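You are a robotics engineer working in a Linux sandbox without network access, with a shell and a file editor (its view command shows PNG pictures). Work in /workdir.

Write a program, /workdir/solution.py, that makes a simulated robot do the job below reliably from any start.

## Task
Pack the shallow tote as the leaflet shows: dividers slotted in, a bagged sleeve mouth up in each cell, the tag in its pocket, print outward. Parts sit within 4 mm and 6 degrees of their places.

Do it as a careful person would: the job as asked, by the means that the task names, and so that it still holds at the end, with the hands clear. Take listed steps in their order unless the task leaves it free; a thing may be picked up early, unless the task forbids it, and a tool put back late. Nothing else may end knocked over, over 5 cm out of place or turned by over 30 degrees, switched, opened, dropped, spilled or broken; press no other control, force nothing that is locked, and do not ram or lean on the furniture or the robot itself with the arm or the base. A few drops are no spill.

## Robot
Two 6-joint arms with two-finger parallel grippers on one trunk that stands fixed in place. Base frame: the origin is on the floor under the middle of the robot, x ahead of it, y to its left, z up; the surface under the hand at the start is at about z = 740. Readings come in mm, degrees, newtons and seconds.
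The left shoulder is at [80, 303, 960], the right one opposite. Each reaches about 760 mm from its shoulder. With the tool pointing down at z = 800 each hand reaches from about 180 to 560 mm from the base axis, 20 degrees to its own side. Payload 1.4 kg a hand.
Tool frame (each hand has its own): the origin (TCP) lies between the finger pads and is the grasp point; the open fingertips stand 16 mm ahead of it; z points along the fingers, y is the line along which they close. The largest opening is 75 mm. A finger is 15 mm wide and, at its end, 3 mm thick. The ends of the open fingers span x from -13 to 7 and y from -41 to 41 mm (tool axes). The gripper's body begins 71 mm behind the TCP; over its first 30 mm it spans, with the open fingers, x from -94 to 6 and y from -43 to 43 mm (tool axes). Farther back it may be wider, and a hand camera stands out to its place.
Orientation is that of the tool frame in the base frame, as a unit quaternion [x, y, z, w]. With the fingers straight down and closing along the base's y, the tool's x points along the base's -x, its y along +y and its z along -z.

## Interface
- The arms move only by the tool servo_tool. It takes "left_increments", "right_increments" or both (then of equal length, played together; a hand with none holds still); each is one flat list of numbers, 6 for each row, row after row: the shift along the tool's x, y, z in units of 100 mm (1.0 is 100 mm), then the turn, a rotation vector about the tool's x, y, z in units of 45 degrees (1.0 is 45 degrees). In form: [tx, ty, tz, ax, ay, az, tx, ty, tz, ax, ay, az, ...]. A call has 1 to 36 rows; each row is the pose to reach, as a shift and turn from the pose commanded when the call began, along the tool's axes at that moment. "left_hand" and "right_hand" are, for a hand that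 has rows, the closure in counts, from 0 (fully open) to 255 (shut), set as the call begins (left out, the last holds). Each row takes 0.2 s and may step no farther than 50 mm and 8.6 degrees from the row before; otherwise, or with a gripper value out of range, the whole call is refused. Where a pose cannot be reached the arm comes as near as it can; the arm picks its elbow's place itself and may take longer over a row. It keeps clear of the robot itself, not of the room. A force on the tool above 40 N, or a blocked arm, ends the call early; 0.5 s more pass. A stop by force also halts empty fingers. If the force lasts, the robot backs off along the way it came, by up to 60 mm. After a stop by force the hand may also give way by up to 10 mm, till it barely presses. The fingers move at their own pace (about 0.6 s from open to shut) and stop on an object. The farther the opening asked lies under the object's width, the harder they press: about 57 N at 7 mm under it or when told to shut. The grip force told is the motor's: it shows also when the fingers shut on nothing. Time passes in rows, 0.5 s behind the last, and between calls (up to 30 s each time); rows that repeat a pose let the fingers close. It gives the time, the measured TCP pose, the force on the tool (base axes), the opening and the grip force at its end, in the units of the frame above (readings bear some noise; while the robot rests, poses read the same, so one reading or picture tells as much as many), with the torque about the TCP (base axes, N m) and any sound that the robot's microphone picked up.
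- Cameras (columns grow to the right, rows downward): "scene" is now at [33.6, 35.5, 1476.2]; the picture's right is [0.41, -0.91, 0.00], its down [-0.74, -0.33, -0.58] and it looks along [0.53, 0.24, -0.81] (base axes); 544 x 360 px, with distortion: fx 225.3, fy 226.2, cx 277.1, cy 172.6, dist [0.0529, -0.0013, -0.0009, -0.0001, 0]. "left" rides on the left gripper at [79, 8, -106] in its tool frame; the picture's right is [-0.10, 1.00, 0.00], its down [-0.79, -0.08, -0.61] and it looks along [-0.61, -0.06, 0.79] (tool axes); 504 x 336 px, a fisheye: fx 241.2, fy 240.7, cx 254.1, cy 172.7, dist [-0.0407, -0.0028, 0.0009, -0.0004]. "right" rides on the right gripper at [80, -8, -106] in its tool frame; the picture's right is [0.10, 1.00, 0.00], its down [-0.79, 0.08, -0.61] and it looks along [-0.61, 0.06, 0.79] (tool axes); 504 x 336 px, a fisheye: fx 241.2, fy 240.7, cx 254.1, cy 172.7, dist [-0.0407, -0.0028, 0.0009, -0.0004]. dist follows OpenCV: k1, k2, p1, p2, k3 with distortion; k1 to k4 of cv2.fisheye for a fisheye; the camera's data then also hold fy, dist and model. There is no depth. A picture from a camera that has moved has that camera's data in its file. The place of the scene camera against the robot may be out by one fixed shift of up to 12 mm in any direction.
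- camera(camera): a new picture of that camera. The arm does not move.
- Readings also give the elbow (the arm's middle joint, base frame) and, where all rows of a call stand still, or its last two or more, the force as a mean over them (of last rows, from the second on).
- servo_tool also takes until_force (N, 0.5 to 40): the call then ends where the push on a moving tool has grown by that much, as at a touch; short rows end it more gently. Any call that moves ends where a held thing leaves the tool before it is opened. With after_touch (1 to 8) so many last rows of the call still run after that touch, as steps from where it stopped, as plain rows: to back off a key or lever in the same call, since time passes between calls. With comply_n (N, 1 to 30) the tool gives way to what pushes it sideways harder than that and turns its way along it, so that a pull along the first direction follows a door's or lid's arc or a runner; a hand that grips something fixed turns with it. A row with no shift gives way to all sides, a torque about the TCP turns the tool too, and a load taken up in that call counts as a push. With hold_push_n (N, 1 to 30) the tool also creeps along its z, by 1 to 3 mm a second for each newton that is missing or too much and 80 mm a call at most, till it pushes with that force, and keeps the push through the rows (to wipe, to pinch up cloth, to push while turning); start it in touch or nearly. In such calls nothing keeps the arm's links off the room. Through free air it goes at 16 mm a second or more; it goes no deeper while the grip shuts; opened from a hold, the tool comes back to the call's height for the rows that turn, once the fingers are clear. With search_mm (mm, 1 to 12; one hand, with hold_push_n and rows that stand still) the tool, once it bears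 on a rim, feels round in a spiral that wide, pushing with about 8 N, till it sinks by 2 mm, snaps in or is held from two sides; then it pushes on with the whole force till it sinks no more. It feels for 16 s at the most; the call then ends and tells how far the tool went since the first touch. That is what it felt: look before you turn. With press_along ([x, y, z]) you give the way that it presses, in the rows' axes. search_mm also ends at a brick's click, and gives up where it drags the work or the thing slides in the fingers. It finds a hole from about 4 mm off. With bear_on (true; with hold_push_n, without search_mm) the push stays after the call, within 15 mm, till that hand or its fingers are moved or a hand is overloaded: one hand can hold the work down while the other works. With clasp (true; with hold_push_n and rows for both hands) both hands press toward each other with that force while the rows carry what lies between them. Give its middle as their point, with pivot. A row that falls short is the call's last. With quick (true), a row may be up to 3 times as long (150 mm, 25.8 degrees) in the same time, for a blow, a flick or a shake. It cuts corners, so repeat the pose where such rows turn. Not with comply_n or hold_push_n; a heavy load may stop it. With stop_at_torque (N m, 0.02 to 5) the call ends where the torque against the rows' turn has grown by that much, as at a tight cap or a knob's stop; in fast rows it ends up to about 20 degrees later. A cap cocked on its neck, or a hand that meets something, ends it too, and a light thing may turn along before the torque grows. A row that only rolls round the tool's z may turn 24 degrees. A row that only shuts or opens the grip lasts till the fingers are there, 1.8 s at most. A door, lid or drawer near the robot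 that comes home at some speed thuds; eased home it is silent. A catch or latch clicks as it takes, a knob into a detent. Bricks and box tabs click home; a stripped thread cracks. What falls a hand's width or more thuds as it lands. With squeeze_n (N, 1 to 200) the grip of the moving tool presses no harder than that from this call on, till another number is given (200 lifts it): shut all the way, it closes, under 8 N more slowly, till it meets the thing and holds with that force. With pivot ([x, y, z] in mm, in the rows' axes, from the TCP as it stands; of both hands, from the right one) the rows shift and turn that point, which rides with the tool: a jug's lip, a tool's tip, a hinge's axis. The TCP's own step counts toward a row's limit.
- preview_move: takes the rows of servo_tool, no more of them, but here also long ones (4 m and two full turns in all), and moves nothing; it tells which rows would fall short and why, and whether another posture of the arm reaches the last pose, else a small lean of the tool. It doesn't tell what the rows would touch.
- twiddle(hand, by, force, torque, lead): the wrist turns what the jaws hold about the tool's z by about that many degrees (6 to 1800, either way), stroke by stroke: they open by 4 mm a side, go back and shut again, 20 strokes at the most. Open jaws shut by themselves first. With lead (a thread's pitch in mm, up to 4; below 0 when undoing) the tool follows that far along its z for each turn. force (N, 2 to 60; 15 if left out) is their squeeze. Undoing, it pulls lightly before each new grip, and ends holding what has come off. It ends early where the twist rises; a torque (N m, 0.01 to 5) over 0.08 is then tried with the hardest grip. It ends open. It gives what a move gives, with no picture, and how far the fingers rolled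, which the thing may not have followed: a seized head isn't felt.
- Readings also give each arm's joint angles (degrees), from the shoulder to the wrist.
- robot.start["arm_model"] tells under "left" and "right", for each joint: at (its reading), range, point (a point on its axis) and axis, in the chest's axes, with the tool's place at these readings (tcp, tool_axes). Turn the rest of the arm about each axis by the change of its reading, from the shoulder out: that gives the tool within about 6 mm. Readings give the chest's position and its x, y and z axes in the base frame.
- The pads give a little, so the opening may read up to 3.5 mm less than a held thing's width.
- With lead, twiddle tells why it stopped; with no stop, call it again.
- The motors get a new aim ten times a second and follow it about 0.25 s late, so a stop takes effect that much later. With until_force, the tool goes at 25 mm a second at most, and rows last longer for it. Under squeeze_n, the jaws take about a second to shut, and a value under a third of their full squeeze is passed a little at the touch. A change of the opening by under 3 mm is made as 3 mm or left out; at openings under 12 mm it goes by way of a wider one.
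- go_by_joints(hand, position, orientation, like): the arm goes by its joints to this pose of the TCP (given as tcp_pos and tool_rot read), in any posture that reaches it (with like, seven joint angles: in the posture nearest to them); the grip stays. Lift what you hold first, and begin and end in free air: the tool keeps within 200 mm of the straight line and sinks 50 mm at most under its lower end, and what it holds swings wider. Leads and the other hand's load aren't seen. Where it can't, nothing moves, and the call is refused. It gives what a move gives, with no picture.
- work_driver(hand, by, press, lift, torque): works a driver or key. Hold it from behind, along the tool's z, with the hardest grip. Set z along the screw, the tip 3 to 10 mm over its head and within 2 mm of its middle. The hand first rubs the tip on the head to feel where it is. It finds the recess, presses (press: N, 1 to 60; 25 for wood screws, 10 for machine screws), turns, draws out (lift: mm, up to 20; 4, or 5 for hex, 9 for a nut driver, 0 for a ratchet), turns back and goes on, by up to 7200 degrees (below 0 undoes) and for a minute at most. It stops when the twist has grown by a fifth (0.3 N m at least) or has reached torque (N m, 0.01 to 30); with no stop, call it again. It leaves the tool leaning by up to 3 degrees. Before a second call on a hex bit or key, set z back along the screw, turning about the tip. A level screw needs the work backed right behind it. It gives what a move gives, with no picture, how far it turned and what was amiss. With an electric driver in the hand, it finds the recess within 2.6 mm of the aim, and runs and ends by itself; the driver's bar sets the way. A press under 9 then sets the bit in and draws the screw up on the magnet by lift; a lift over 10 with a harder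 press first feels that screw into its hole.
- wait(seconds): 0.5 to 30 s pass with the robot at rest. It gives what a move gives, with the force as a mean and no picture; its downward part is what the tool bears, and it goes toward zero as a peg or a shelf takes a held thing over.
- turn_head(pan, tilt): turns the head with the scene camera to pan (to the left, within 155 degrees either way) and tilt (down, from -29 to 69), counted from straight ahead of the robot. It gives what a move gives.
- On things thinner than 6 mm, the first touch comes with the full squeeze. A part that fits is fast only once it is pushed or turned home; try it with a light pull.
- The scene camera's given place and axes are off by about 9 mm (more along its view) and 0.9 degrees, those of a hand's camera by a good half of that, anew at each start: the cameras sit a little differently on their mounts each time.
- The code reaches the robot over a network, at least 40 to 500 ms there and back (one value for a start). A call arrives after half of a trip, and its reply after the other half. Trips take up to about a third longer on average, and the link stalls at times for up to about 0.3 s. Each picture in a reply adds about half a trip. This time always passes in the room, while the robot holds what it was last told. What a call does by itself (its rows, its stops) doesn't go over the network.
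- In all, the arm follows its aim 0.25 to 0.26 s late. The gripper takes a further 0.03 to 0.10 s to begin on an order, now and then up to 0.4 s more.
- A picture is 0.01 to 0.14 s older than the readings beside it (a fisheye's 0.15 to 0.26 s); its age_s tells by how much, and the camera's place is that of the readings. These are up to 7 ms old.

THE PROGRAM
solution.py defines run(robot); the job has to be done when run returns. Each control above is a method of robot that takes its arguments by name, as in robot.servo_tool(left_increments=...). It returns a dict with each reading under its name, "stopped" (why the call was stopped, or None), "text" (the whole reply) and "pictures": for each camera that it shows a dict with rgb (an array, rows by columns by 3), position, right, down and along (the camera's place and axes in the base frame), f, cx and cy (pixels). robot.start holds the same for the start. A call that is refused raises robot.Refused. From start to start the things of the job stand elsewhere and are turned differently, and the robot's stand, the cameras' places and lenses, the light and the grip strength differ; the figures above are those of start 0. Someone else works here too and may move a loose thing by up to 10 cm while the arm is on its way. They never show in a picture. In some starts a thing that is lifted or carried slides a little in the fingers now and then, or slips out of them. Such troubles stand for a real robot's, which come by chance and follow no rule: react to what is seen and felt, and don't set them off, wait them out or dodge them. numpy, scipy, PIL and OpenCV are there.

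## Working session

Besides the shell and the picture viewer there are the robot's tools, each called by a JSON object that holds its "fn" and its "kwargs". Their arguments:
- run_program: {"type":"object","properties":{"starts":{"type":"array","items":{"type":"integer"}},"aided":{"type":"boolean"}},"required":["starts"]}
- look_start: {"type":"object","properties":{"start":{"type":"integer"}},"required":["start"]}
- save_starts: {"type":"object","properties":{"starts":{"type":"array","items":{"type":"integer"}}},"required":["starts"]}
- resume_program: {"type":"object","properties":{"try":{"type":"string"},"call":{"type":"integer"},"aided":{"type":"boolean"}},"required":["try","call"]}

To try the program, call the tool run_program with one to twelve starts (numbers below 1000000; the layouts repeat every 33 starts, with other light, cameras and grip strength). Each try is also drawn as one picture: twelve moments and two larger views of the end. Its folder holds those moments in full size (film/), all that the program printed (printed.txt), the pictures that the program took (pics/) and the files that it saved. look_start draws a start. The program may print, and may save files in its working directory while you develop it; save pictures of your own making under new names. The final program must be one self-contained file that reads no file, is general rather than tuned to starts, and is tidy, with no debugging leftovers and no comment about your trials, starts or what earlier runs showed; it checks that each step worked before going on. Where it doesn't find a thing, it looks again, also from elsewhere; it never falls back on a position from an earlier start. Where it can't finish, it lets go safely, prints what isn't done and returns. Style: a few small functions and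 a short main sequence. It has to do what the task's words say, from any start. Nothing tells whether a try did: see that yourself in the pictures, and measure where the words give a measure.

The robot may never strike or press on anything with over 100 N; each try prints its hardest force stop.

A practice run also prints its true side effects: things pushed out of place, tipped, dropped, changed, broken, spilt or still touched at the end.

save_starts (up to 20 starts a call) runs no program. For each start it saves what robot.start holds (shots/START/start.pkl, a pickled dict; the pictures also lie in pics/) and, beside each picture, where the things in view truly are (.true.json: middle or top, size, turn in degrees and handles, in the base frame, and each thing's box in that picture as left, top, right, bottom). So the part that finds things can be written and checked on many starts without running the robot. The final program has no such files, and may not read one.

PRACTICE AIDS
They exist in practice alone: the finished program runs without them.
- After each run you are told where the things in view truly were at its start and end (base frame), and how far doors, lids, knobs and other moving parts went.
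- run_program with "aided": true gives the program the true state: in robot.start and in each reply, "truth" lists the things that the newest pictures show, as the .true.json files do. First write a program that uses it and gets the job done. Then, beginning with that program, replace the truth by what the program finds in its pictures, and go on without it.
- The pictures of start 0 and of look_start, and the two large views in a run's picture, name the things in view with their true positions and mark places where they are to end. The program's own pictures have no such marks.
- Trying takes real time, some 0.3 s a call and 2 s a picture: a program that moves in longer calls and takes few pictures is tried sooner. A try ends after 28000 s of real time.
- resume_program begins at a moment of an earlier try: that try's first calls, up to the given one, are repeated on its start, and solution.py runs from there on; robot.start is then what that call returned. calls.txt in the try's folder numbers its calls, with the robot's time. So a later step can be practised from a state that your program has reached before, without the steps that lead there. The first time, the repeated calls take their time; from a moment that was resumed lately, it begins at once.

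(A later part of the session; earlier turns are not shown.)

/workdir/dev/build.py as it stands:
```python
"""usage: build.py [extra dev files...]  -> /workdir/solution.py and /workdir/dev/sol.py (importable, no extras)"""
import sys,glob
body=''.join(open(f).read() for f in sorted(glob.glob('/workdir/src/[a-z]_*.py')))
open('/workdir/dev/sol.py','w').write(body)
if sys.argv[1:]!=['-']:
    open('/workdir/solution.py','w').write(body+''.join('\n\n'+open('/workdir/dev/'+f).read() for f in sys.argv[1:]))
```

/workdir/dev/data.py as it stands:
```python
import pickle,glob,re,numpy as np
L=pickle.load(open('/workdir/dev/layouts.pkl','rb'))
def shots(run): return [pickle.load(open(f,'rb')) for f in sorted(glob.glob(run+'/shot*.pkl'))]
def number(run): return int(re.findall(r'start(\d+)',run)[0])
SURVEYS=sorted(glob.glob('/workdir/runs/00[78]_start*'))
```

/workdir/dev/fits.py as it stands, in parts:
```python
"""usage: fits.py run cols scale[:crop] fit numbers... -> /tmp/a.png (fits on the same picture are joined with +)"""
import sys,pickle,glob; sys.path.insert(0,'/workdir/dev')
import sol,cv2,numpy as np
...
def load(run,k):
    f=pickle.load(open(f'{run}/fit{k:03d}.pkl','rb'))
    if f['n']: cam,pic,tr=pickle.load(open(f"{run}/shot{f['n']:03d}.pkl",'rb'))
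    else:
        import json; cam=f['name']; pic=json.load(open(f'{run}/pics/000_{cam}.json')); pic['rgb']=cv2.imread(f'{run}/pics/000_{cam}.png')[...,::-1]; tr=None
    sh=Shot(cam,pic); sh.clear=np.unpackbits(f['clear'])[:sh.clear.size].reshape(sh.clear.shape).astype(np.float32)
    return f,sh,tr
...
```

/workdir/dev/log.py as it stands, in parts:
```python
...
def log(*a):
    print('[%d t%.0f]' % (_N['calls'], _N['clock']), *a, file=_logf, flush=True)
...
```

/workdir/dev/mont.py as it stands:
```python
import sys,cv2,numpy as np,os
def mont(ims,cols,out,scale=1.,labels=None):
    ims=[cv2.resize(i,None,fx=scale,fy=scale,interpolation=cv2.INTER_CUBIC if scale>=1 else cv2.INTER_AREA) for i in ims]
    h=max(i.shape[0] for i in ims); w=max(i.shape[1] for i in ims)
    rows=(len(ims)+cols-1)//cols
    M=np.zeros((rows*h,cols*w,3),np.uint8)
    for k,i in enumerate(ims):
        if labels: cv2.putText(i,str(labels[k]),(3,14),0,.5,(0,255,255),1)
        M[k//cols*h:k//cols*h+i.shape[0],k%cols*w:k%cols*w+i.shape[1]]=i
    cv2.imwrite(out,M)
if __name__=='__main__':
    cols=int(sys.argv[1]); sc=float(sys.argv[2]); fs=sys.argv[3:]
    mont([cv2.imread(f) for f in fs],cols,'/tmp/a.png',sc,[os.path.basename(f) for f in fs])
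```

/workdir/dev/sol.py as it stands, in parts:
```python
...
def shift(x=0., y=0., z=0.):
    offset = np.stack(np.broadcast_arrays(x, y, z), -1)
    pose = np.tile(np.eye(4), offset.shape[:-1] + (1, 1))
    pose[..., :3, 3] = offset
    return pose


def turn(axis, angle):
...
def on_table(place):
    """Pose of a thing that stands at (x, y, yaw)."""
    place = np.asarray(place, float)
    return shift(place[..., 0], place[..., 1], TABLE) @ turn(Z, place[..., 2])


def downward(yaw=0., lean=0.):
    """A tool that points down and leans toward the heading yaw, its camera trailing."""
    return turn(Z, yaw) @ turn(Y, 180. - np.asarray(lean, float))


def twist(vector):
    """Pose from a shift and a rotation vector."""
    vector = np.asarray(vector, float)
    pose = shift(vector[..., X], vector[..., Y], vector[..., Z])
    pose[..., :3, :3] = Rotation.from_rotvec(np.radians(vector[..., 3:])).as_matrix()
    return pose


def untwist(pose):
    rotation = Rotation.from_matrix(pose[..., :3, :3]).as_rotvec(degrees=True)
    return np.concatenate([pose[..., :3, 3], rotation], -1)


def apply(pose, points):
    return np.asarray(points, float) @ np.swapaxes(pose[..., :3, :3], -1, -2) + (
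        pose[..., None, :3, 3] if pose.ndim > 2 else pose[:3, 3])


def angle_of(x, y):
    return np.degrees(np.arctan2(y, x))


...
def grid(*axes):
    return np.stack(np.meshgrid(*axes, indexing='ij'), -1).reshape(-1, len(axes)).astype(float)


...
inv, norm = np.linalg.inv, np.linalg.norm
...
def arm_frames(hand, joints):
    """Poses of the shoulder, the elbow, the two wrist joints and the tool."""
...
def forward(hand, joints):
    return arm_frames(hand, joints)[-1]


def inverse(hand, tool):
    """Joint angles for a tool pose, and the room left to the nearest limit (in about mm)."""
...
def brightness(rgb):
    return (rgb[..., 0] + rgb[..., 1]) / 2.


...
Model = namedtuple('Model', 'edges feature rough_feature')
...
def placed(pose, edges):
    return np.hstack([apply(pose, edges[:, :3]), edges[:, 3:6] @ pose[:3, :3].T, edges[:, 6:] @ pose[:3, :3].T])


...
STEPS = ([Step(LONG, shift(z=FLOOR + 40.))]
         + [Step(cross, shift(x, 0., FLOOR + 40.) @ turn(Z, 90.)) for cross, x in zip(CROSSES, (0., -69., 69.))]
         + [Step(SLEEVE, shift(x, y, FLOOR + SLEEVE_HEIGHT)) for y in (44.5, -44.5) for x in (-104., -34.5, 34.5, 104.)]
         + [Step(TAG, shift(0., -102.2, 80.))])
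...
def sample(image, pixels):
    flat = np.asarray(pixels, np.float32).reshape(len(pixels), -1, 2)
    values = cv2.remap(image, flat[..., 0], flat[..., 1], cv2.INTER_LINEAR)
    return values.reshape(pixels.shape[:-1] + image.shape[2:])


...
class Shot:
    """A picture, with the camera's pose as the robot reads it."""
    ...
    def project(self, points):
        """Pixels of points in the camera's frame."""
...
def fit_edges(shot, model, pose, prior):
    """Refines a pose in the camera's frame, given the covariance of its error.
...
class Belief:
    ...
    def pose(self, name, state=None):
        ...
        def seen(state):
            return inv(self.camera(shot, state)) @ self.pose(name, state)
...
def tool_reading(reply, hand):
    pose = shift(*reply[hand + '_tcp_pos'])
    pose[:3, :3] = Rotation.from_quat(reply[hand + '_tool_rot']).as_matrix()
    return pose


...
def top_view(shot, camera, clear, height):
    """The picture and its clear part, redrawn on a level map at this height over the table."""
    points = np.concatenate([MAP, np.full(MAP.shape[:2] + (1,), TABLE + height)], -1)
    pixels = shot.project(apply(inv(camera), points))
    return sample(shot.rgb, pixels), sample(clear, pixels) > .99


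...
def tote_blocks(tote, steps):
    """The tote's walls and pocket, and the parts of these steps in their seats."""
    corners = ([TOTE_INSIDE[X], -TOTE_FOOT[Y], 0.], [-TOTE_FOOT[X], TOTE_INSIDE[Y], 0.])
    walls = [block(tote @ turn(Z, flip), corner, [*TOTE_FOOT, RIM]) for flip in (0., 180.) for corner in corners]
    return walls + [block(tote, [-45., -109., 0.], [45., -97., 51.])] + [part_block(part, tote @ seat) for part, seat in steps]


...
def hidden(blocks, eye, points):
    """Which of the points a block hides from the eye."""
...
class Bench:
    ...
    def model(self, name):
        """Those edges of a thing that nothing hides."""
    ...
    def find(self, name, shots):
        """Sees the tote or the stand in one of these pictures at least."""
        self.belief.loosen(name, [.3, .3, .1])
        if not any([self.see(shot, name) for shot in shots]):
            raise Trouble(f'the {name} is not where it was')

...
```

View /tmp/a.png

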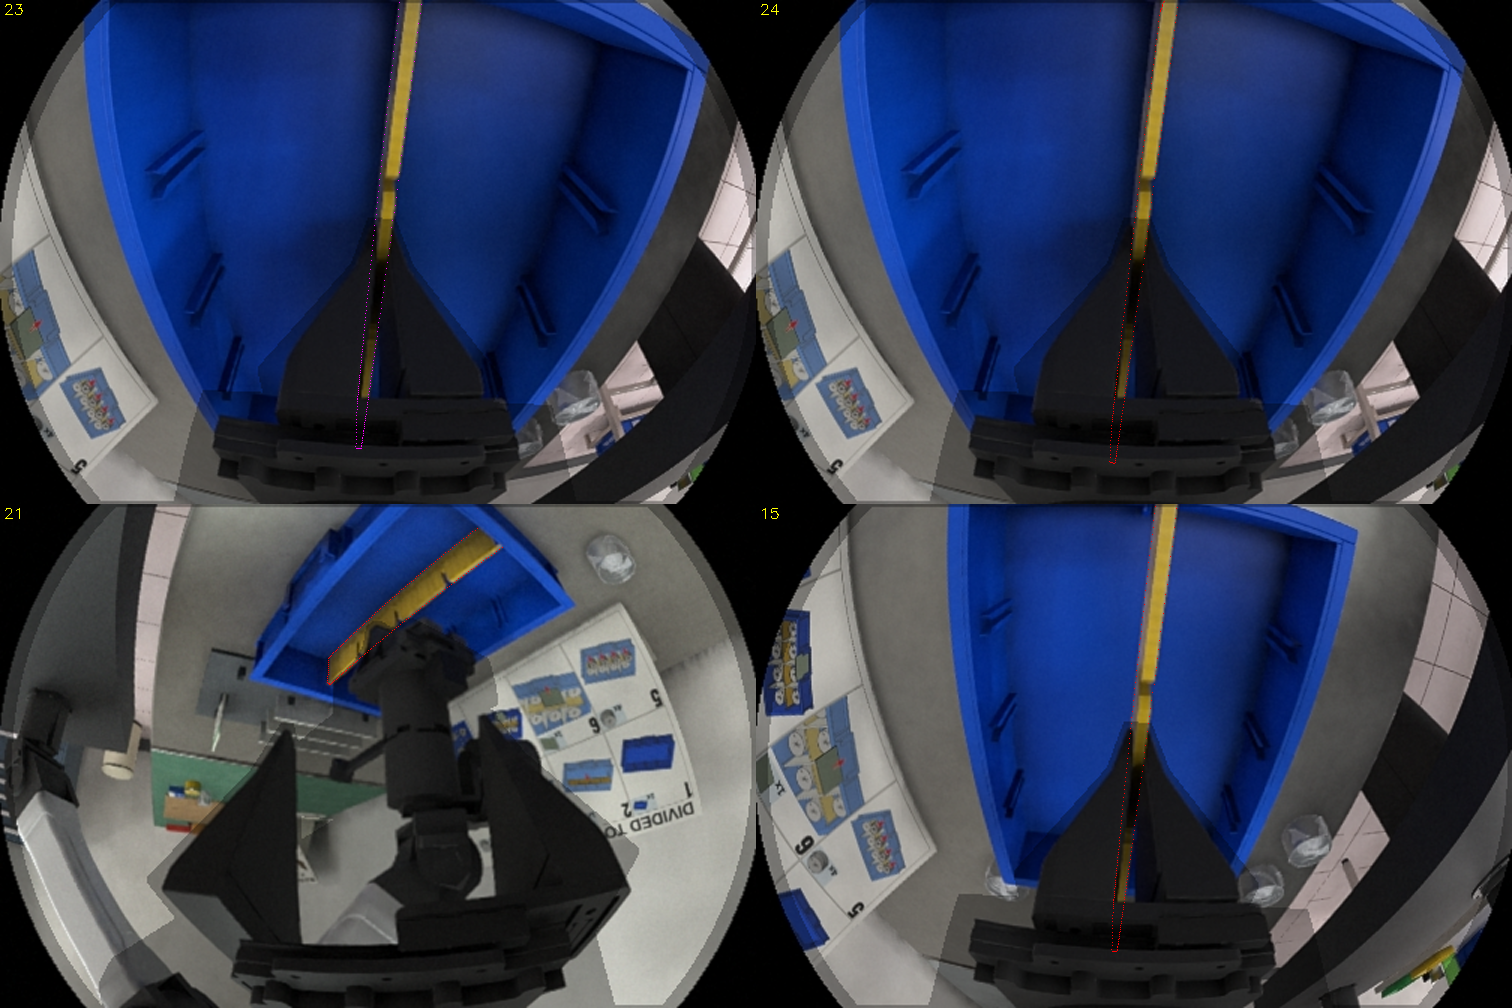

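```bash
cd /workdir; grep -n "^\(550\|560\|579\|581\|591\)\b" runs/016_start9/calls.txt | cut -c1-400; sed -n '550,552p;560,561p' runs/016_start9/calls.txt | cut -c1-300; python - <<'E'
import sys,pickle; sys.path.insert(0,'/workdir/dev')
from sol import *
import fits
from mont import mont
np.set_printoptions(precision=1,suppress=True,linewidth=200)
run=fits.find('016_start9'); ims=[]
for k,h in ((484,'left'),(489,'right'),(497,'right'),(500,'right')):
    f,sh,tr=fits.load(run,k); T=forward(h,f['joints'][h]); print(k,T[:3,3],T[:3,0],T[:3,2],f['joints'][h],[x[:3,3] for x in arm_frames(h,f['joints'][h])[1:4]])
    ims.append(sh.rgb[...,::-1].astype(np.uint8).copy())
f,sh,tr=fits.load(run,487); ims.append(sh.rgb[...,::-1].astype(np.uint8).copy())
mont(ims,3,'/tmp/a.png',1)
E
```

```text
550:550 932.6 s servo_tool
560:560 953.4 s servo_tool
579:579 1003.1 s servo_tool
581:581 1005.4 s servo_tool
591:591 1037.3 s servo_tool
550 932.6 s servo_tool
551 932.9 s camera
552 934.8 s servo_tool
560 953.4 s servo_tool
561 954.9 s servo_tool
484 [567.  738.1 867.5] [-0.5 -0.4 -0.8] [ 0.5  0.6 -0.6] [39.8 65.6 41.6 22.1  4.5  2.1] [array([ 260. ,  466.9, 1068.9]), array([ 453.3,  628.2, 1053.6]), array([ 497.3,  664.8, 1006.7])]
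489 [239.1  12.9 835.4] [ 0.7 -0.7  0. ] [-0. -0. -1.] [ 67.   29.9 100.6  50.5  -0.3  70.7] [array([ 119.3, -160.5, 1188.8]), array([ 207.5,   46.7, 1075.2]), array([ 206.9,   45.5, 1001.2])]
497 [238.5  16.9 851.9] [ 0.7 -0.7  0. ] [ 0. -0. -1.] [67.3 28.8 98.2 53.7 -0.4 70.6] [array([ 116.8, -164.2, 1191.3]), array([ 206.1,   49.6, 1091.8]), array([ 205.7,   48.8, 1017.8])]
500 [240.2  15.8 855.4] [ 0.7 -0.7  0. ] [-0. -0. -1.] [67.  28.5 97.8 54.5 -0.3 71. ] [array([ 117. , -165.6, 1192. ]), array([ 208. ,   48.8, 1095.2]), array([ 207.6,   47.8, 1021.3])]
```

View /tmp/a.png

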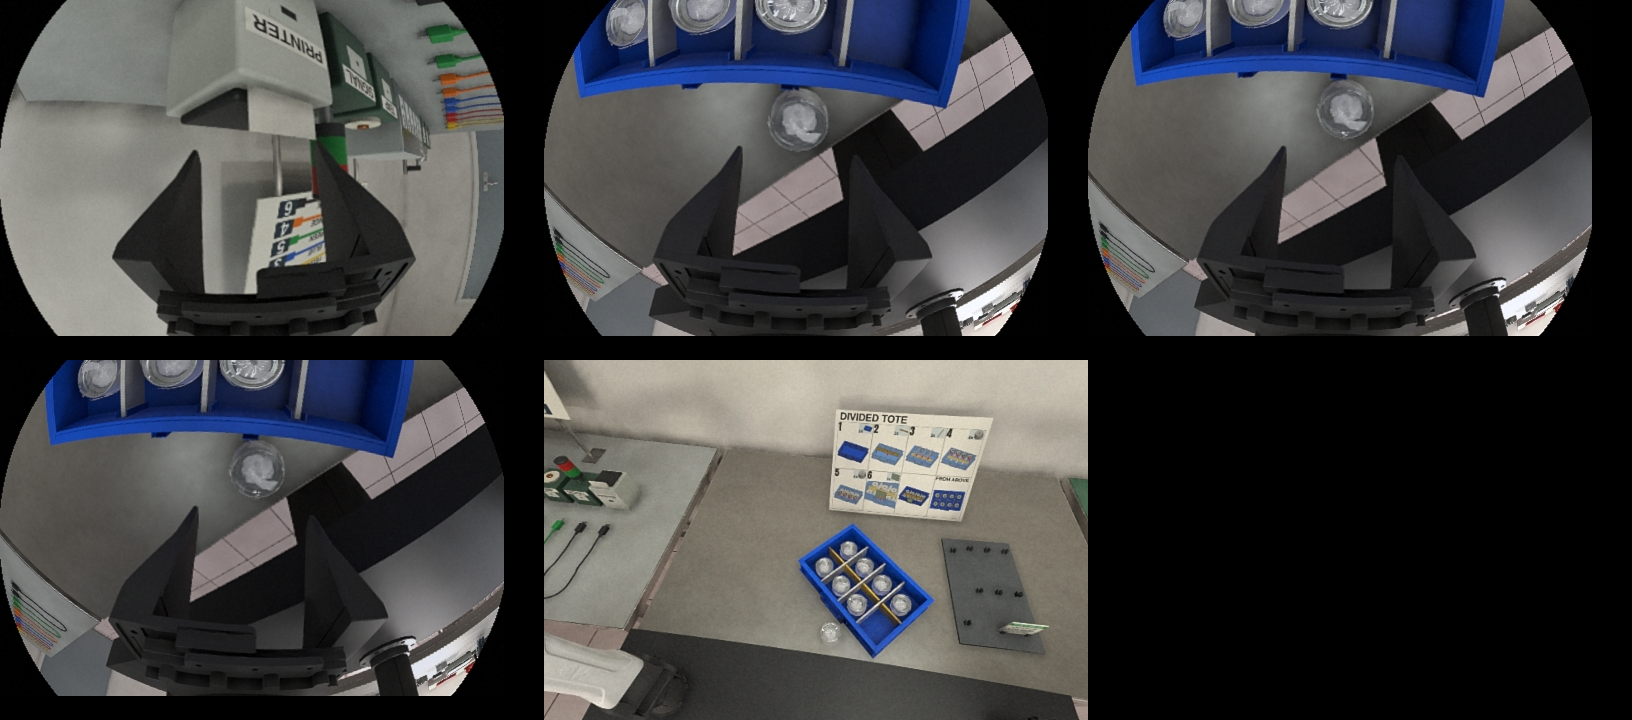

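```bash
cd /workdir; cat > dev/probe.py <<'E'
import pickle
def run(robot):
    out=[]; start=tool_reading(robot.start,'right')
    for y in (10.,-150.):
      for x in (200.,230.,260.):
        for h in np.arange(-30.,181.,30.):
            top=shift(x,y,960.)@downward(h)
            if inverse('right',top)[1]<5 or inverse('right',shift(z=-190.)@top)[1]<5: continue
            poses=np.array([shift(z=-d)@top for d in np.arange(0.,191.,10.)])
            rows=untwist(inv(start)@poses)/np.repeat([100.,45.],3)
            try: r=robot.preview_move(right_increments=rows.ravel().tolist())
            except robot.Refused as e: r={'text':str(e)}
            out.append((x,y,h,{k:v for k,v in r.items() if k!='pictures'}))
    pickle.dump(out,open('probe.pkl','wb'))
E
python dev/build.py probe.py
```

```text
(no output)
```

{"fn": "run_program", "kwargs": {"starts": [9], "aided": true}}

```text
start 9: the program ran to its end; ended at 10 s after 44 calls; force stops 0; side effects: none; picture: runs/017_start9/film.png
truly, at the start (base frame, mm): shallow blue tote middle [411.0, -116.0, 770.0], turned -93.0 degrees; long divider middle [413.0, -316.0, 768.0], turned 2.0 degrees; cross divider middle [465.0, -362.0, 768.0], turned 2.0 degrees; cross divider middle [466.0, -410.0, 768.0], turned 2.0 degrees; cross divider middle [468.0, -458.0, 768.0], turned 2.0 degrees; green tote tag middle [302.0, -427.0, 783.0], turned -88.0 degrees; small bagged sleeve middle [446.0, 437.0, 755.0], turned 46.0 degrees; small bagged sleeve middle [232.0, 15.0, 755.0], turned 171.0 degrees; small bagged sleeve middle [275.0, 240.0, 755.0], turned 71.0 degrees; small bagged sleeve middle [366.0, 123.0, 755.0], turned -157.0 degrees; small bagged sleeve middle [357.0, 279.0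, 755.0], turned 127.0 degrees; small bagged sleeve middle [469.0, 276.0, 755.0], turned 176.0 degrees; small bagged sleeve middle [540.0, 89.0, 755.0], turned 72.0 degrees; small bagged sleeve middle [258.0, 93.0, 755.0], turned -69.0 degrees; divider stand middle [413.0, -388.0, 753.0], turned -88.0 degrees
truly, at the end (base frame, mm): shallow blue tote middle [411.0, -116.0, 770.0], turned -93.0 degrees; long divider middle [413.0, -316.0, 768.0], turned 2.0 degrees; cross divider middle [465.0, -362.0, 768.0], turned 2.0 degrees; cross divider middle [466.0, -410.0, 768.0], turned 2.0 degrees; cross divider middle [468.0, -458.0, 768.0], turned 2.0 degrees; green tote tag middle [302.0, -427.0, 783.0], turned -88.0 degrees; small bagged sleeve middle [446.0, 437.0, 755.0], turned 46.0 degrees; small bagged sleeve middle [232.0, 15.0, 755.0], turned 171.0 degrees; small bagged sleeve middle [275.0, 240.0, 755.0], turned 71.0 degrees; small bagged sleeve middle [366.0, 123.0, 755.0], turned -157.0 degrees; small bagged sleeve middle [357.0, 279.0, 755.0], turned 127.0 degrees; small bagged sleeve middle [469.0, 276.0, 755.0], turned 176.0 degrees; small bagged sleeve middle [540.0, 89.0, 755.0], turned 72.0 degrees; small bagged sleeve middle [258.0, 93.0, 755.0], turned -69.0 degrees; divider stand middle [413.0, -388.0, 753.0], turned -88.0 degrees
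```

```bash
cd /workdir; python - <<'E'
import pickle,glob
o=pickle.load(open(sorted(glob.glob('runs/*/probe.pkl'))[-1],'rb'))
print(o[0][3].keys()); seen=set()
for x,y,h,r in o:
    t=r['text']; print(x,y,h,t[:260].replace('\n',' ') if t[:60] not in seen else t[:60]); seen.add(t[:60])
E
```

```text
dict_keys(['stopped', 'text', 'every row is in reach', 'truth'])
200.0 10.0 -30.0 every row is in reach
200.0 10.0 0.0 every row is in reach
200.0 10.0 30.0 right hand would fall short: row 17, 18, 19, 20 (row 17: the arm would meet the robot's body; short by 4.0 mm and 0.0 degrees; no clear posture reaches the last pose from here; it does with the tool turned by [-14.0, 4.0, 0.0] degrees about the base axes)
200.0 10.0 60.0 right hand would fall short: row 10, 11, 12, 13, 14, 15, 16, 17, 18, 19, 20 (row 10: the arm would meet the robot's body; short by 4.0 mm and 0.0 degrees; no clear posture reaches the last pose from here; it does with the tool turned by [-8.0, 29.0, 0.0] degre
200.0 10.0 90.0 right hand would fall short: row 10, 11, 12, 13, 14, 15, 16,
200.0 10.0 120.0 right hand would fall short: row 10, 11, 12, 13, 14, 15, 16,
200.0 10.0 150.0 right hand would fall short: row 12, 13, 14, 15, 16, 17, 18, 19, 20 (row 12: the arm would meet the robot's body; short by 9.0 mm and 0.0 degrees; no clear posture reaches the last pose from here)
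200.0 10.0 180.0 right hand would fall short: row 1, 2, 3, 4, 5, 6, 7, 8, 9, 10, 11, 12, 13, 14, 15, 16, 17, 18, 19, 20 (row 1: joint 6 at its end (1 is at the shoulder); short by 216.0 mm and 81.0 degrees; no clear posture reaches the last pose from here)
230.0 10.0 -30.0 every row is in reach
230.0 10.0 0.0 every row is in reach
230.0 10.0 30.0 every row is in reach
230.0 10.0 60.0 every row is in reach
230.0 10.0 90.0 every row is in reach
230.0 10.0 120.0 right hand would fall short: row 15, 16, 17, 18, 19, 20 (row 15: the arm would meet the robot's body; short by 10.0 mm and 0.0 degrees; no clear posture reaches the last pose from here; it does with the tool turned by [8.0, 29.0, 0.0] degrees about the base ax
230.0 10.0 150.0 right hand would fall short: row 15, 16, 17, 18, 19, 20 (row
230.0 10.0 180.0 right hand would fall short: row 1, 2, 3, 4, 5, 6, 7, 8, 9, 
260.0 10.0 -30.0 every row is in reach
260.0 10.0 0.0 every row is in reach
260.0 10.0 30.0 every row is in reach
260.0 10.0 60.0 every row is in reach
260.0 10.0 90.0 every row is in reach
260.0 10.0 120.0 right hand would fall short: row 17, 18, 19, 20 (row 17: the
260.0 10.0 150.0 right hand would fall short: row 17, 18, 19, 20 (row 17: the
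200.0 -150.0 -30.0 every row is in reach
200.0 -150.0 0.0 every row is in reach
200.0 -150.0 30.0 right hand would fall short: row 18, 19, 20 (row 18: the arm would meet the robot's body; short by 12.0 mm and 0.0 degrees; no clear posture reaches the last pose from here; it does with the tool turned by [-14.0, 4.0, 0.0] degrees about the base axes)
200.0 -150.0 60.0 right hand would fall short: row 10, 11, 12, 13, 14, 15, 16,
200.0 -150.0 90.0 right hand would fall short: row 10, 11, 12, 13, 14, 15, 16,
200.0 -150.0 120.0 right hand would fall short: row 10, 11, 12, 13, 14, 15, 16,
200.0 -150.0 150.0 right hand would fall short: row 12, 13, 14, 15, 16, 17, 18,
230.0 -150.0 -30.0 every row is in reach
230.0 -150.0 0.0 every row is in reach
230.0 -150.0 30.0 every row is in reach
230.0 -150.0 60.0 every row is in reach
230.0 -150.0 90.0 every row is in reach
230.0 -150.0 120.0 right hand would fall short: row 15, 16, 17, 18, 19, 20 (row
230.0 -150.0 150.0 right hand would fall short: row 15, 16, 17, 18, 19, 20 (row
260.0 -150.0 -30.0 every row is in reach
260.0 -150.0 0.0 every row is in reach
260.0 -150.0 30.0 every row is in reach
260.0 -150.0 60.0 every row is in reach
260.0 -150.0 90.0 every row is in reach
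260.0 -150.0 120.0 right hand would fall short: row 17, 18, 19, 20 (row 17: the
260.0 -150.0 150.0 right hand would fall short: row 17, 18, 19, 20 (row 17: the
```

```bash
cd /workdir; cat dev/t_survey.py; python - <<'E'
import sys; sys.path.insert(0,'/workdir/dev')
from sol import *
from data import *
from mont import mont
print(len(SURVEYS), sorted((round(min(p[0] for p in l['sleeves'])),s) for s,l in (L.items() if isinstance(L,dict) else enumerate(L)))[:8])
ims=[]
for run in SURVEYS[:40]:
    sh=[s for s in shots(run) if s[0]=='scene'][0]; shot=Shot('scene',sh[1])
    rgb,clear=top_view(shot,shot.told,shot.clear,0.)
    ims.append(np.ascontiguousarray(rgb[::-1,::-1,::-1]).astype(np.uint8))
mont(ims,5,'/tmp/a.png',.5,[number(r) for r in SURVEYS[:40]])
E
```

```text
def run(robot):
    belief = Belief(robot.start)
    arms = {h: Arm(robot, belief, h) for h in HANDS}
    for h in HANDS:
        sh = Shot(h, robot.start['pictures'][h]); belief.observe(sh, h, finger_model(arms[h].opening), sh.clear, .5)
        arms[h].rest()
    robot.turn_head(pan=8, tilt=56)
    robot.camera(camera='scene')
    for az in (-25, 10):
        arms['left'].travel(from_polar('left', [az, 300, 1010, 0, 0, 12])); robot.camera(camera='left')
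    arms['right'].travel(from_polar('right', [10, 300, 1000, 0, 0, 8])); robot.camera(camera='right')
11 [(194, 6), (217, 24), (232, 9), (233, 15), (236, 23), (248, 8), (250, 4), (257, 17)]
```

View /tmp/a.png

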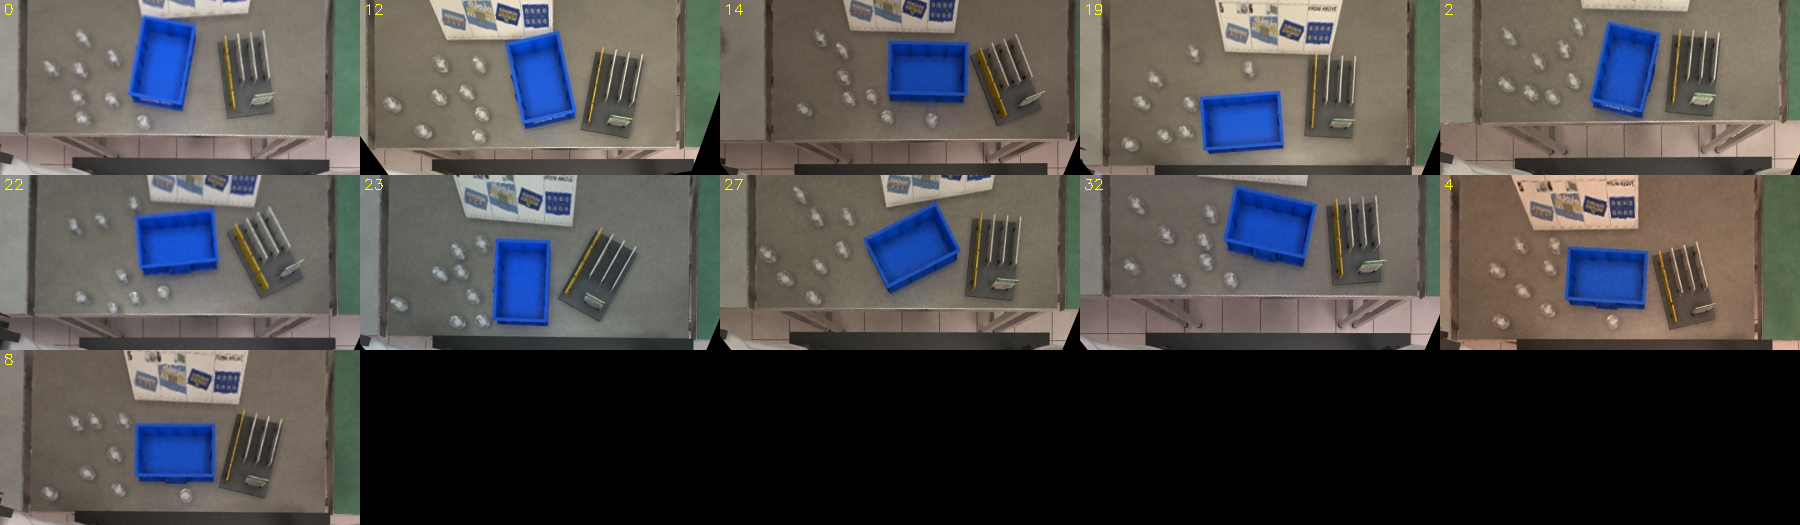

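```bash
cd /workdir; cat > dev/sleeveset.py <<'E'
import sys,pickle,glob; sys.path.insert(0,'/workdir/dev')
import sol; from sol import *
import fits
def cases():
    out=[]
    for run in sorted(glob.glob('/workdir/runs/01[0-9]*')+glob.glob('/workdir/runs/0[2-9]*')):
        seen=set(); tote_err=None
        for p in sorted(glob.glob(run+'/fit*.pkl')):
            f=pickle.load(open(p,'rb'))
            if f['name']!='part' or f['feature'] not in('brightness','log_brightness') or not f['n'] or f['n'] in seen or 'tote' not in f: continue
            k=int(p[-7:-4]); f,sh,tr=fits.load(run,k)
            if sh.camera=='scene' or not tr: continue
            seen.add(f['n']); P=f['camera']@f['pose']@twist(f['fit'][0]); c=(P@shift(z=-15.))[:3,3]
            ss=[t for t in tr if 'sleeve' in t['name']]; t=min(ss,key=lambda t:norm(t['centre']-c)) if ss else None
            real=t is not None and norm(t['centre']-c)<25
            rel=apply(inv(f['tote']),c); inside=abs(rel[0])<150 and abs(rel[1])<100
            kind='false' if not real else ('high' if rel[2]>50 else 'low') if f['held'] else 'seated' if inside else 'table'
            out.append(dict(run=run[-11:],k=k,f=f,shot=sh,truth=tr,t=t,kind=kind))
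    return out
if __name__=='__main__':
    C=cases(); pickle.dump(C,open('/tmp/sleeves.pkl','wb'))
    import collections; print(collections.Counter(c['kind'] for c in C))
E
python dev/sleeveset.py; cat > /tmp/t.py <<'E'
import sys,pickle; sys.path.insert(0,'/workdir/dev')
from sol import *
from mont import mont
C=pickle.load(open('/tmp/sleeves.pkl','rb')); ims=[]; labs=[]
rng=np.random.default_rng(1)
for kind,n in (('table',20),('high',5),('seated',7)):
    cs=[c for c in C if c['kind']==kind]
    for i in rng.permutation(len(cs))[:n]:
        c=cs[i]; f=c['f']; pose=f['pose']@twist(f['fit'][0]); eye=inv(pose)[:3,3]; pose=pose@turn(Z,angle_of(*eye[:2]))
        g=grid(np.arange(-32,48,.4),np.arange(-36,36,.4),[0]); px=c['shot'].project(apply(pose,g)).reshape(200,180,2)
        im=sample(c['shot'].rgb,px); lo,hi=np.percentile(im,[1,99]); im=np.clip((im-lo)/(hi-lo)*255,0,255)[...,::-1].astype(np.uint8).copy()
        for a in np.arange(0,360,20): cv2.circle(im,(int(round(90+60*np.sin(np.radians(a)))),int(round(80+60*np.cos(np.radians(a))))),1,(0,0,255),-1)
        ims.append(im); labs.append('%s %.2f'%(c['run'][-3:],f['fit'][4]))
mont(ims,8,'/tmp/a.png',1.15,labs)
E
python /tmp/t.py
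```

```text
Counter({'table': 158, 'low': 64, 'seated': 55, 'high': 49, 'false': 10})Traceback (most recent call last):
  File "/tmp/t.py", line 13, in <module>
    ims.append(im); labs.append('%s %.2f'%(c['run'][-3:],f['fit'][4]))
                                                         ~~~~~~~~^^^
IndexError: tuple index out of range
```

View /tmp/a.png

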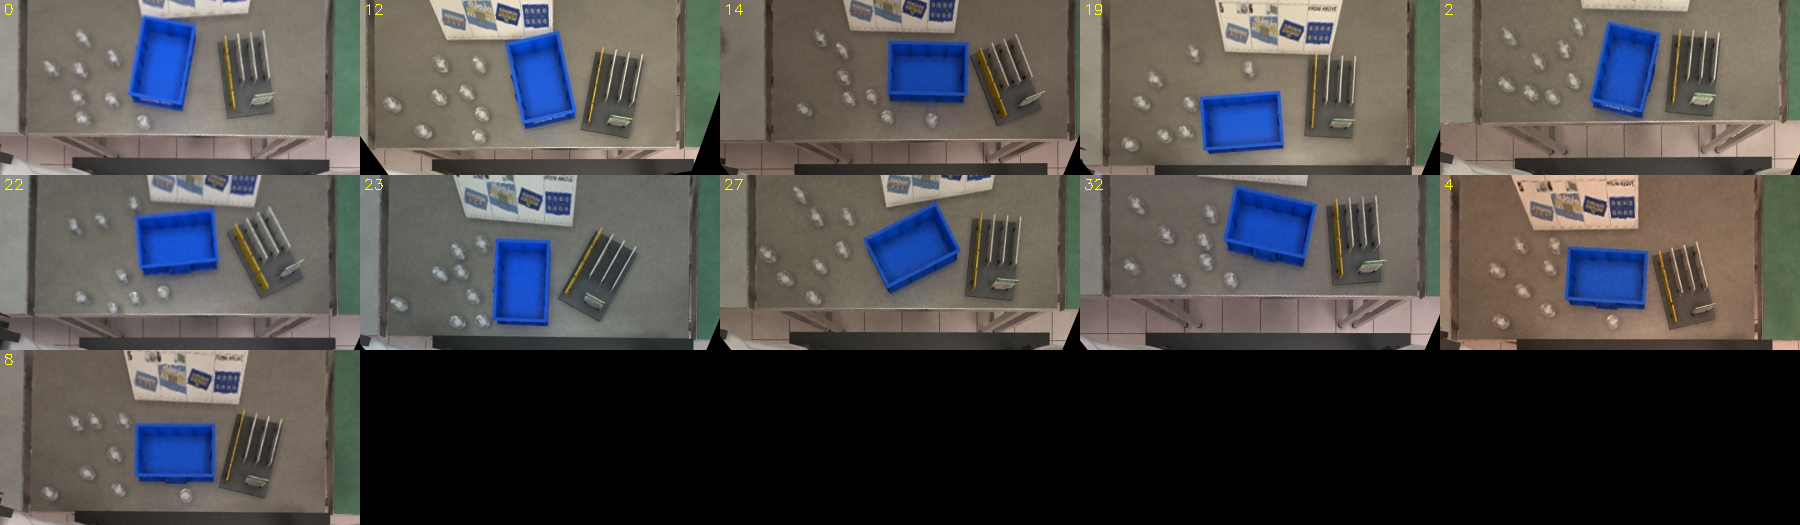

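```bash
cd /workdir; sed -i "s/'%s %.2f'%(c\['run'\]\[-3:\],f\['fit'\]\[4\])/c['run'][-3:]+' '+str(c['k'])/" /tmp/t.py; python /tmp/t.py
```

```text
(no output)
```

View /tmp/a.png

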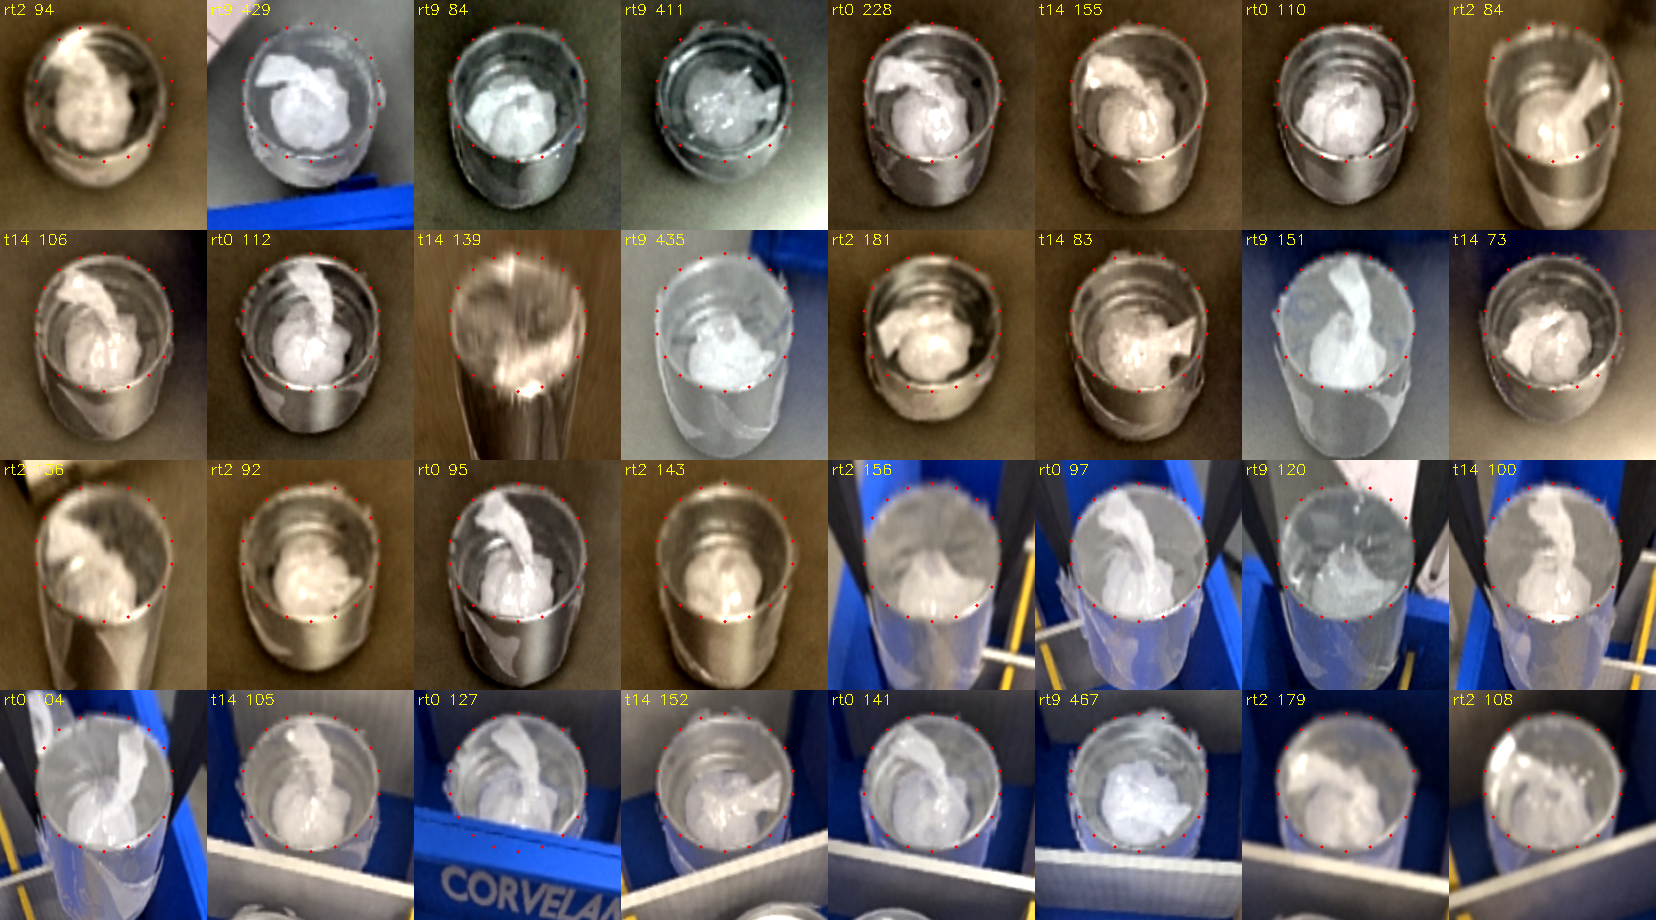

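```bash
cd /workdir; cat > dev/t_sleeve.py <<'E'
import sys,pickle; sys.path.insert(0,'/workdir/dev')
import sol; from sol import *
np.set_printoptions(precision=2,suppress=True,linewidth=200)
C=pickle.load(open('/tmp/sleeves.pkl','rb'))
def make(inner,gain,sides=False):
    def edges(eye):
        out, along = np.moveaxis(turn(Z, np.arange(0., 360., 5.))[:, :3, :2], -1, 0)
        mouth = np.hstack([out * 23.7, along, -out]); foot = placed(shift(z=-30.), mouth)
        e=[mouth, foot[out @ eye > 34.]]
        if inner: e.append(np.hstack([out * inner, along, out]))
        return np.vstack(e)
    f=(lambda rgb: gain*brightness(rgb)) if gain>0 else (lambda rgb: -gain*np.log(brightness(rgb)+20.))
    return Model(edges,f,f)
def culled(model,c):
    f=c['f']; P=f['camera']@f['pose']; blocks=tote_blocks(f['tote'],STEPS[:f['done']])
    return model._replace(edges=lambda eye:(lambda r:r[~hidden(blocks,apply(P,eye),apply(P,r[:,:3]))])(model.edges(eye)))
def test(model,name):
    rng=np.random.default_rng(0); sh=[]; sc=[]; fs=[]; errs=[]; ev=[]
    for c in C:
        f=c['f']; best=f['pose']@twist(f['fit'][0]); m=culled(model,c)
        if c['kind']=='table':
            prior=np.diag([8.5,8.5,2.5,.7,.7,.3])**2; got=[]
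            for r in range(3):
                st=best@shift(*rng.normal(size=3)*[7,7,1.5]); fit=fit_edges(c['shot'],m,st,prior); got.append((inv(best)@st@twist(fit.offset))[:2,3]); sh.append(fit.share); ev.append(fit.even_share)
            sc.append(norm(got-np.median(got,0),axis=1).max())
            st=best@turn(Z,rng.uniform(0,360))@shift(rng.uniform(30,60)); fit=fit_edges(c['shot'],m,st,prior)
            P=f['camera']@st@twist(fit.offset)
            if min(norm(t['centre'][:2]-P[:2,3]) for t in c['truth'] if 'sleeve' in t['name'])>25 and norm(fit.offset[:2]+(inv(best)@st)[:2,3])>10: fs.append(fit.share)
        if c['kind']=='seated':
            fit=fit_edges(c['shot'],m,f['pose'],np.diag([3,3,.6,.3,.3,.1])**2); P=inv(f['tote'])@f['camera']@f['pose']@twist(fit.offset)
            to=[t for t in c['truth'] if 'blue tote' in t['name']][0]; T=on_table([*to['centre'][:2],angle_of(*f['tote'][:2,0])])@shift(0,4.)
            d=P[:2,3]-apply(inv(T),c['t']['centre'])[:2]
            if norm(d)<6: errs.append([*d,fit.share])
    errs=np.array(errs)
    print(name,'true share p0,1,5,50',np.percentile(sh,[0,1,5,50]),'even',np.percentile(ev,[0,1,5]),'false p50,95,100',np.percentile(fs,[50,95,100]),'scatter p50,90,100',np.percentile(sc,[50,90,100]),'>2mm',(np.array(sc)>2).sum(),'seated rms',np.sqrt((errs[:,:2]**2).mean(0)),'share',np.percentile(errs[:,2],[0,50]),flush=True)
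if __name__=='__main__':
    for a in sys.argv[1:]: test(make(*eval(a)),a)
E
(python dev/t_sleeve.py 0,1 0,1.5 21.7,1 21.7,1.5 > /tmp/p1 & python dev/t_sleeve.py 21.2,1.5 22.2,1.5 21.7,2.2 21.7,-180 > /tmp/p2; wait); cat /tmp/p1 /tmp/p2
```

```text
0,1 true share p0,1,5,50 [0.04 0.14 0.39 0.78] even [0.02 0.09 0.33] false p50,95,100 [0.07 0.17 0.25] scatter p50,90,100 [ 0.12  0.66 37.76] >2mm 12 seated rms [1.18 1.04] share [0.63 0.87]
0,1.5 true share p0,1,5,50 [0.06 0.17 0.46 0.8 ] even [0.02 0.11 0.35] false p50,95,100 [0.09 0.19 0.25] scatter p50,90,100 [ 0.11  0.54 38.33] >2mm 8 seated rms [1.18 1.04] share [0.63 0.87]
21.7,1 true share p0,1,5,50 [0.04 0.1  0.39 0.66] even [0.   0.05 0.35] false p50,95,100 [0.06 0.13 0.2 ] scatter p50,90,100 [ 0.17  0.63 44.97] >2mm 9 seated rms [1.14 1.05] share [0.41 0.61]
21.7,1.5 true share p0,1,5,50 [0.04 0.32 0.45 0.68] even [0.   0.24 0.4 ] false p50,95,100 [0.06 0.13 0.21] scatter p50,90,100 [ 0.17  0.6  45.01] >2mm 7 seated rms [1.15 1.05] share [0.41 0.65]
21.2,1.5 true share p0,1,5,50 [0.05 0.31 0.47 0.64] even [0.   0.21 0.4 ] false p50,95,100 [0.07 0.13 0.29] scatter p50,90,100 [ 0.21  0.74 44.22] >2mm 4 seated rms [1.24 1.04] share [0.47 0.64]
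22.2,1.5 true share p0,1,5,50 [0.04 0.28 0.43 0.63] even [0.   0.26 0.37] false p50,95,100 [0.06 0.13 0.17] scatter p50,90,100 [ 0.19  0.7  45.58] >2mm 8 seated rms [1.16 1.09] share [0.4  0.52]
21.7,2.2 true share p0,1,5,50 [0.04 0.36 0.5  0.69] even [0.01 0.27 0.43] false p50,95,100 [0.07 0.15 0.23] scatter p50,90,100 [ 0.15  0.52 44.55] >2mm 3 seated rms [1.15 1.05] share [0.41 0.64]
21.7,-180 true share p0,1,5,50 [0.04 0.35 0.47 0.68] even [0.   0.25 0.4 ] false p50,95,100 [0.07 0.15 0.22] scatter p50,90,100 [ 0.15  0.5  45.  ] >2mm 4 seated rms [1.09 1.05] share [0.33 0.58]
```

```bash
cd /workdir; cat > /tmp/t.py <<'E'
import sys,pickle; sys.path.insert(0,'/workdir/dev')
from t_sleeve import *
model=make(21.7,2.2); rows={}
for c in C:
    f=c['f']
    if c['kind'] not in('seated','high','low'): continue
    fit=fit_edges(c['shot'],culled(model,c),f['pose'],f['prior']); P=inv(f['tote'])@f['camera']@f['pose']@twist(fit.offset if not f['ok'] else np.zeros(6))
    P=inv(f['tote'])@f['camera']@f['pose']@twist(fit.offset)
    to=[t for t in c['truth'] if 'blue tote' in t['name']]
    if not to: continue
    T=on_table([*to[0]['centre'][:2],to[0]['yaw']])@shift(0,4.)
    d=(P@shift(z=-15.))[:3,3]-apply(inv(T),c['t']['centre'])
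    eye=(inv(f['tote'])@f['camera'])[:3,3]-P[:3,3]; R=turn(Z,angle_of(*eye[:2]))[:3,:3]
    if norm(d)<7: rows.setdefault((c['kind'],c['run']),[]).append([*d,*(R.T@d)[:2]])
for k in sorted(rows): r=np.array(rows[k]); print(k,len(r),'mean',r.mean(0),'std',r.std(0))
for kind in('seated','high','low'):
    r=np.vstack([v for k,v in rows.items() if k[0]==kind]); print(kind,'mean',r.mean(0),'rms',np.sqrt((r**2).mean(0)),'max',norm(r[:,:2],axis=1).max())
E
python /tmp/t.py
```

```text
('high', '/010_start0') 4 mean [-0.73  0.67  0.07 -0.89  0.42] std [0.91 0.39 0.59 0.84 0.53]
('high', '/016_start0') 9 mean [ 0.15  0.61 -0.05 -0.21 -0.69] std [0.72 0.94 0.41 0.64 0.93]
('high', '/016_start2') 7 mean [-0.88  0.36  1.23  0.83 -0.44] std [0.36 0.47 0.57 0.36 0.5 ]
('high', '/016_start9') 7 mean [-0.2   0.53  0.14 -0.38 -0.16] std [0.57 0.41 0.63 0.44 0.67]
('high', '010_start14') 8 mean [ 0.55 -0.66 -0.34 -0.67  0.56] std [0.73 1.12 0.42 0.97 0.9 ]
('low', '/016_start0') 30 mean [-0.87  0.56 -0.23  0.79 -0.71] std [0.93 0.71 0.81 0.96 0.64]
('low', '/016_start2') 13 mean [-1.93  0.57  0.95  1.84 -0.87] std [0.94 0.47 0.41 0.83 0.57]
('low', '/016_start9') 21 mean [ 0.62  0.84  0.01  0.58 -0.3 ] std [1.65 0.8  0.71 1.85 0.78]
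('seated', '/010_start0') 5 mean [ 0.01  0.08 -0.23 -0.01  0.08] std [0.41 0.57 0.05 0.39 0.59]
('seated', '/016_start0') 11 mean [-0.29  0.3  -0.16  0.28 -0.43] std [0.93 0.59 0.07 0.88 0.59]
('seated', '/016_start2') 9 mean [-1.04  0.67  0.1   0.93 -0.86] std [1.33 0.7  0.11 1.19 0.88]
('seated', '/016_start9') 7 mean [-0.11  0.39 -0.06 -0.11 -0.01] std [0.82 0.36 0.08 0.77 0.61]
('seated', '010_start14') 9 mean [-0.24 -0.1  -0.22  0.21  0.08] std [0.45 0.85 0.1  0.51 0.82]
seated mean [-0.38  0.28 -0.11  0.31 -0.28] rms [1.04 0.76 0.19 0.96 0.85] max 3.9505399109981076
high mean [-0.13  0.26  0.19 -0.22 -0.12] rms [0.86 0.97 0.77 0.92 0.92] max 3.3682576780582196
low mean [-0.6   0.66  0.09  0.94 -0.61] rms [1.65 0.97 0.85 1.67 0.93] max 3.74329429319904
```

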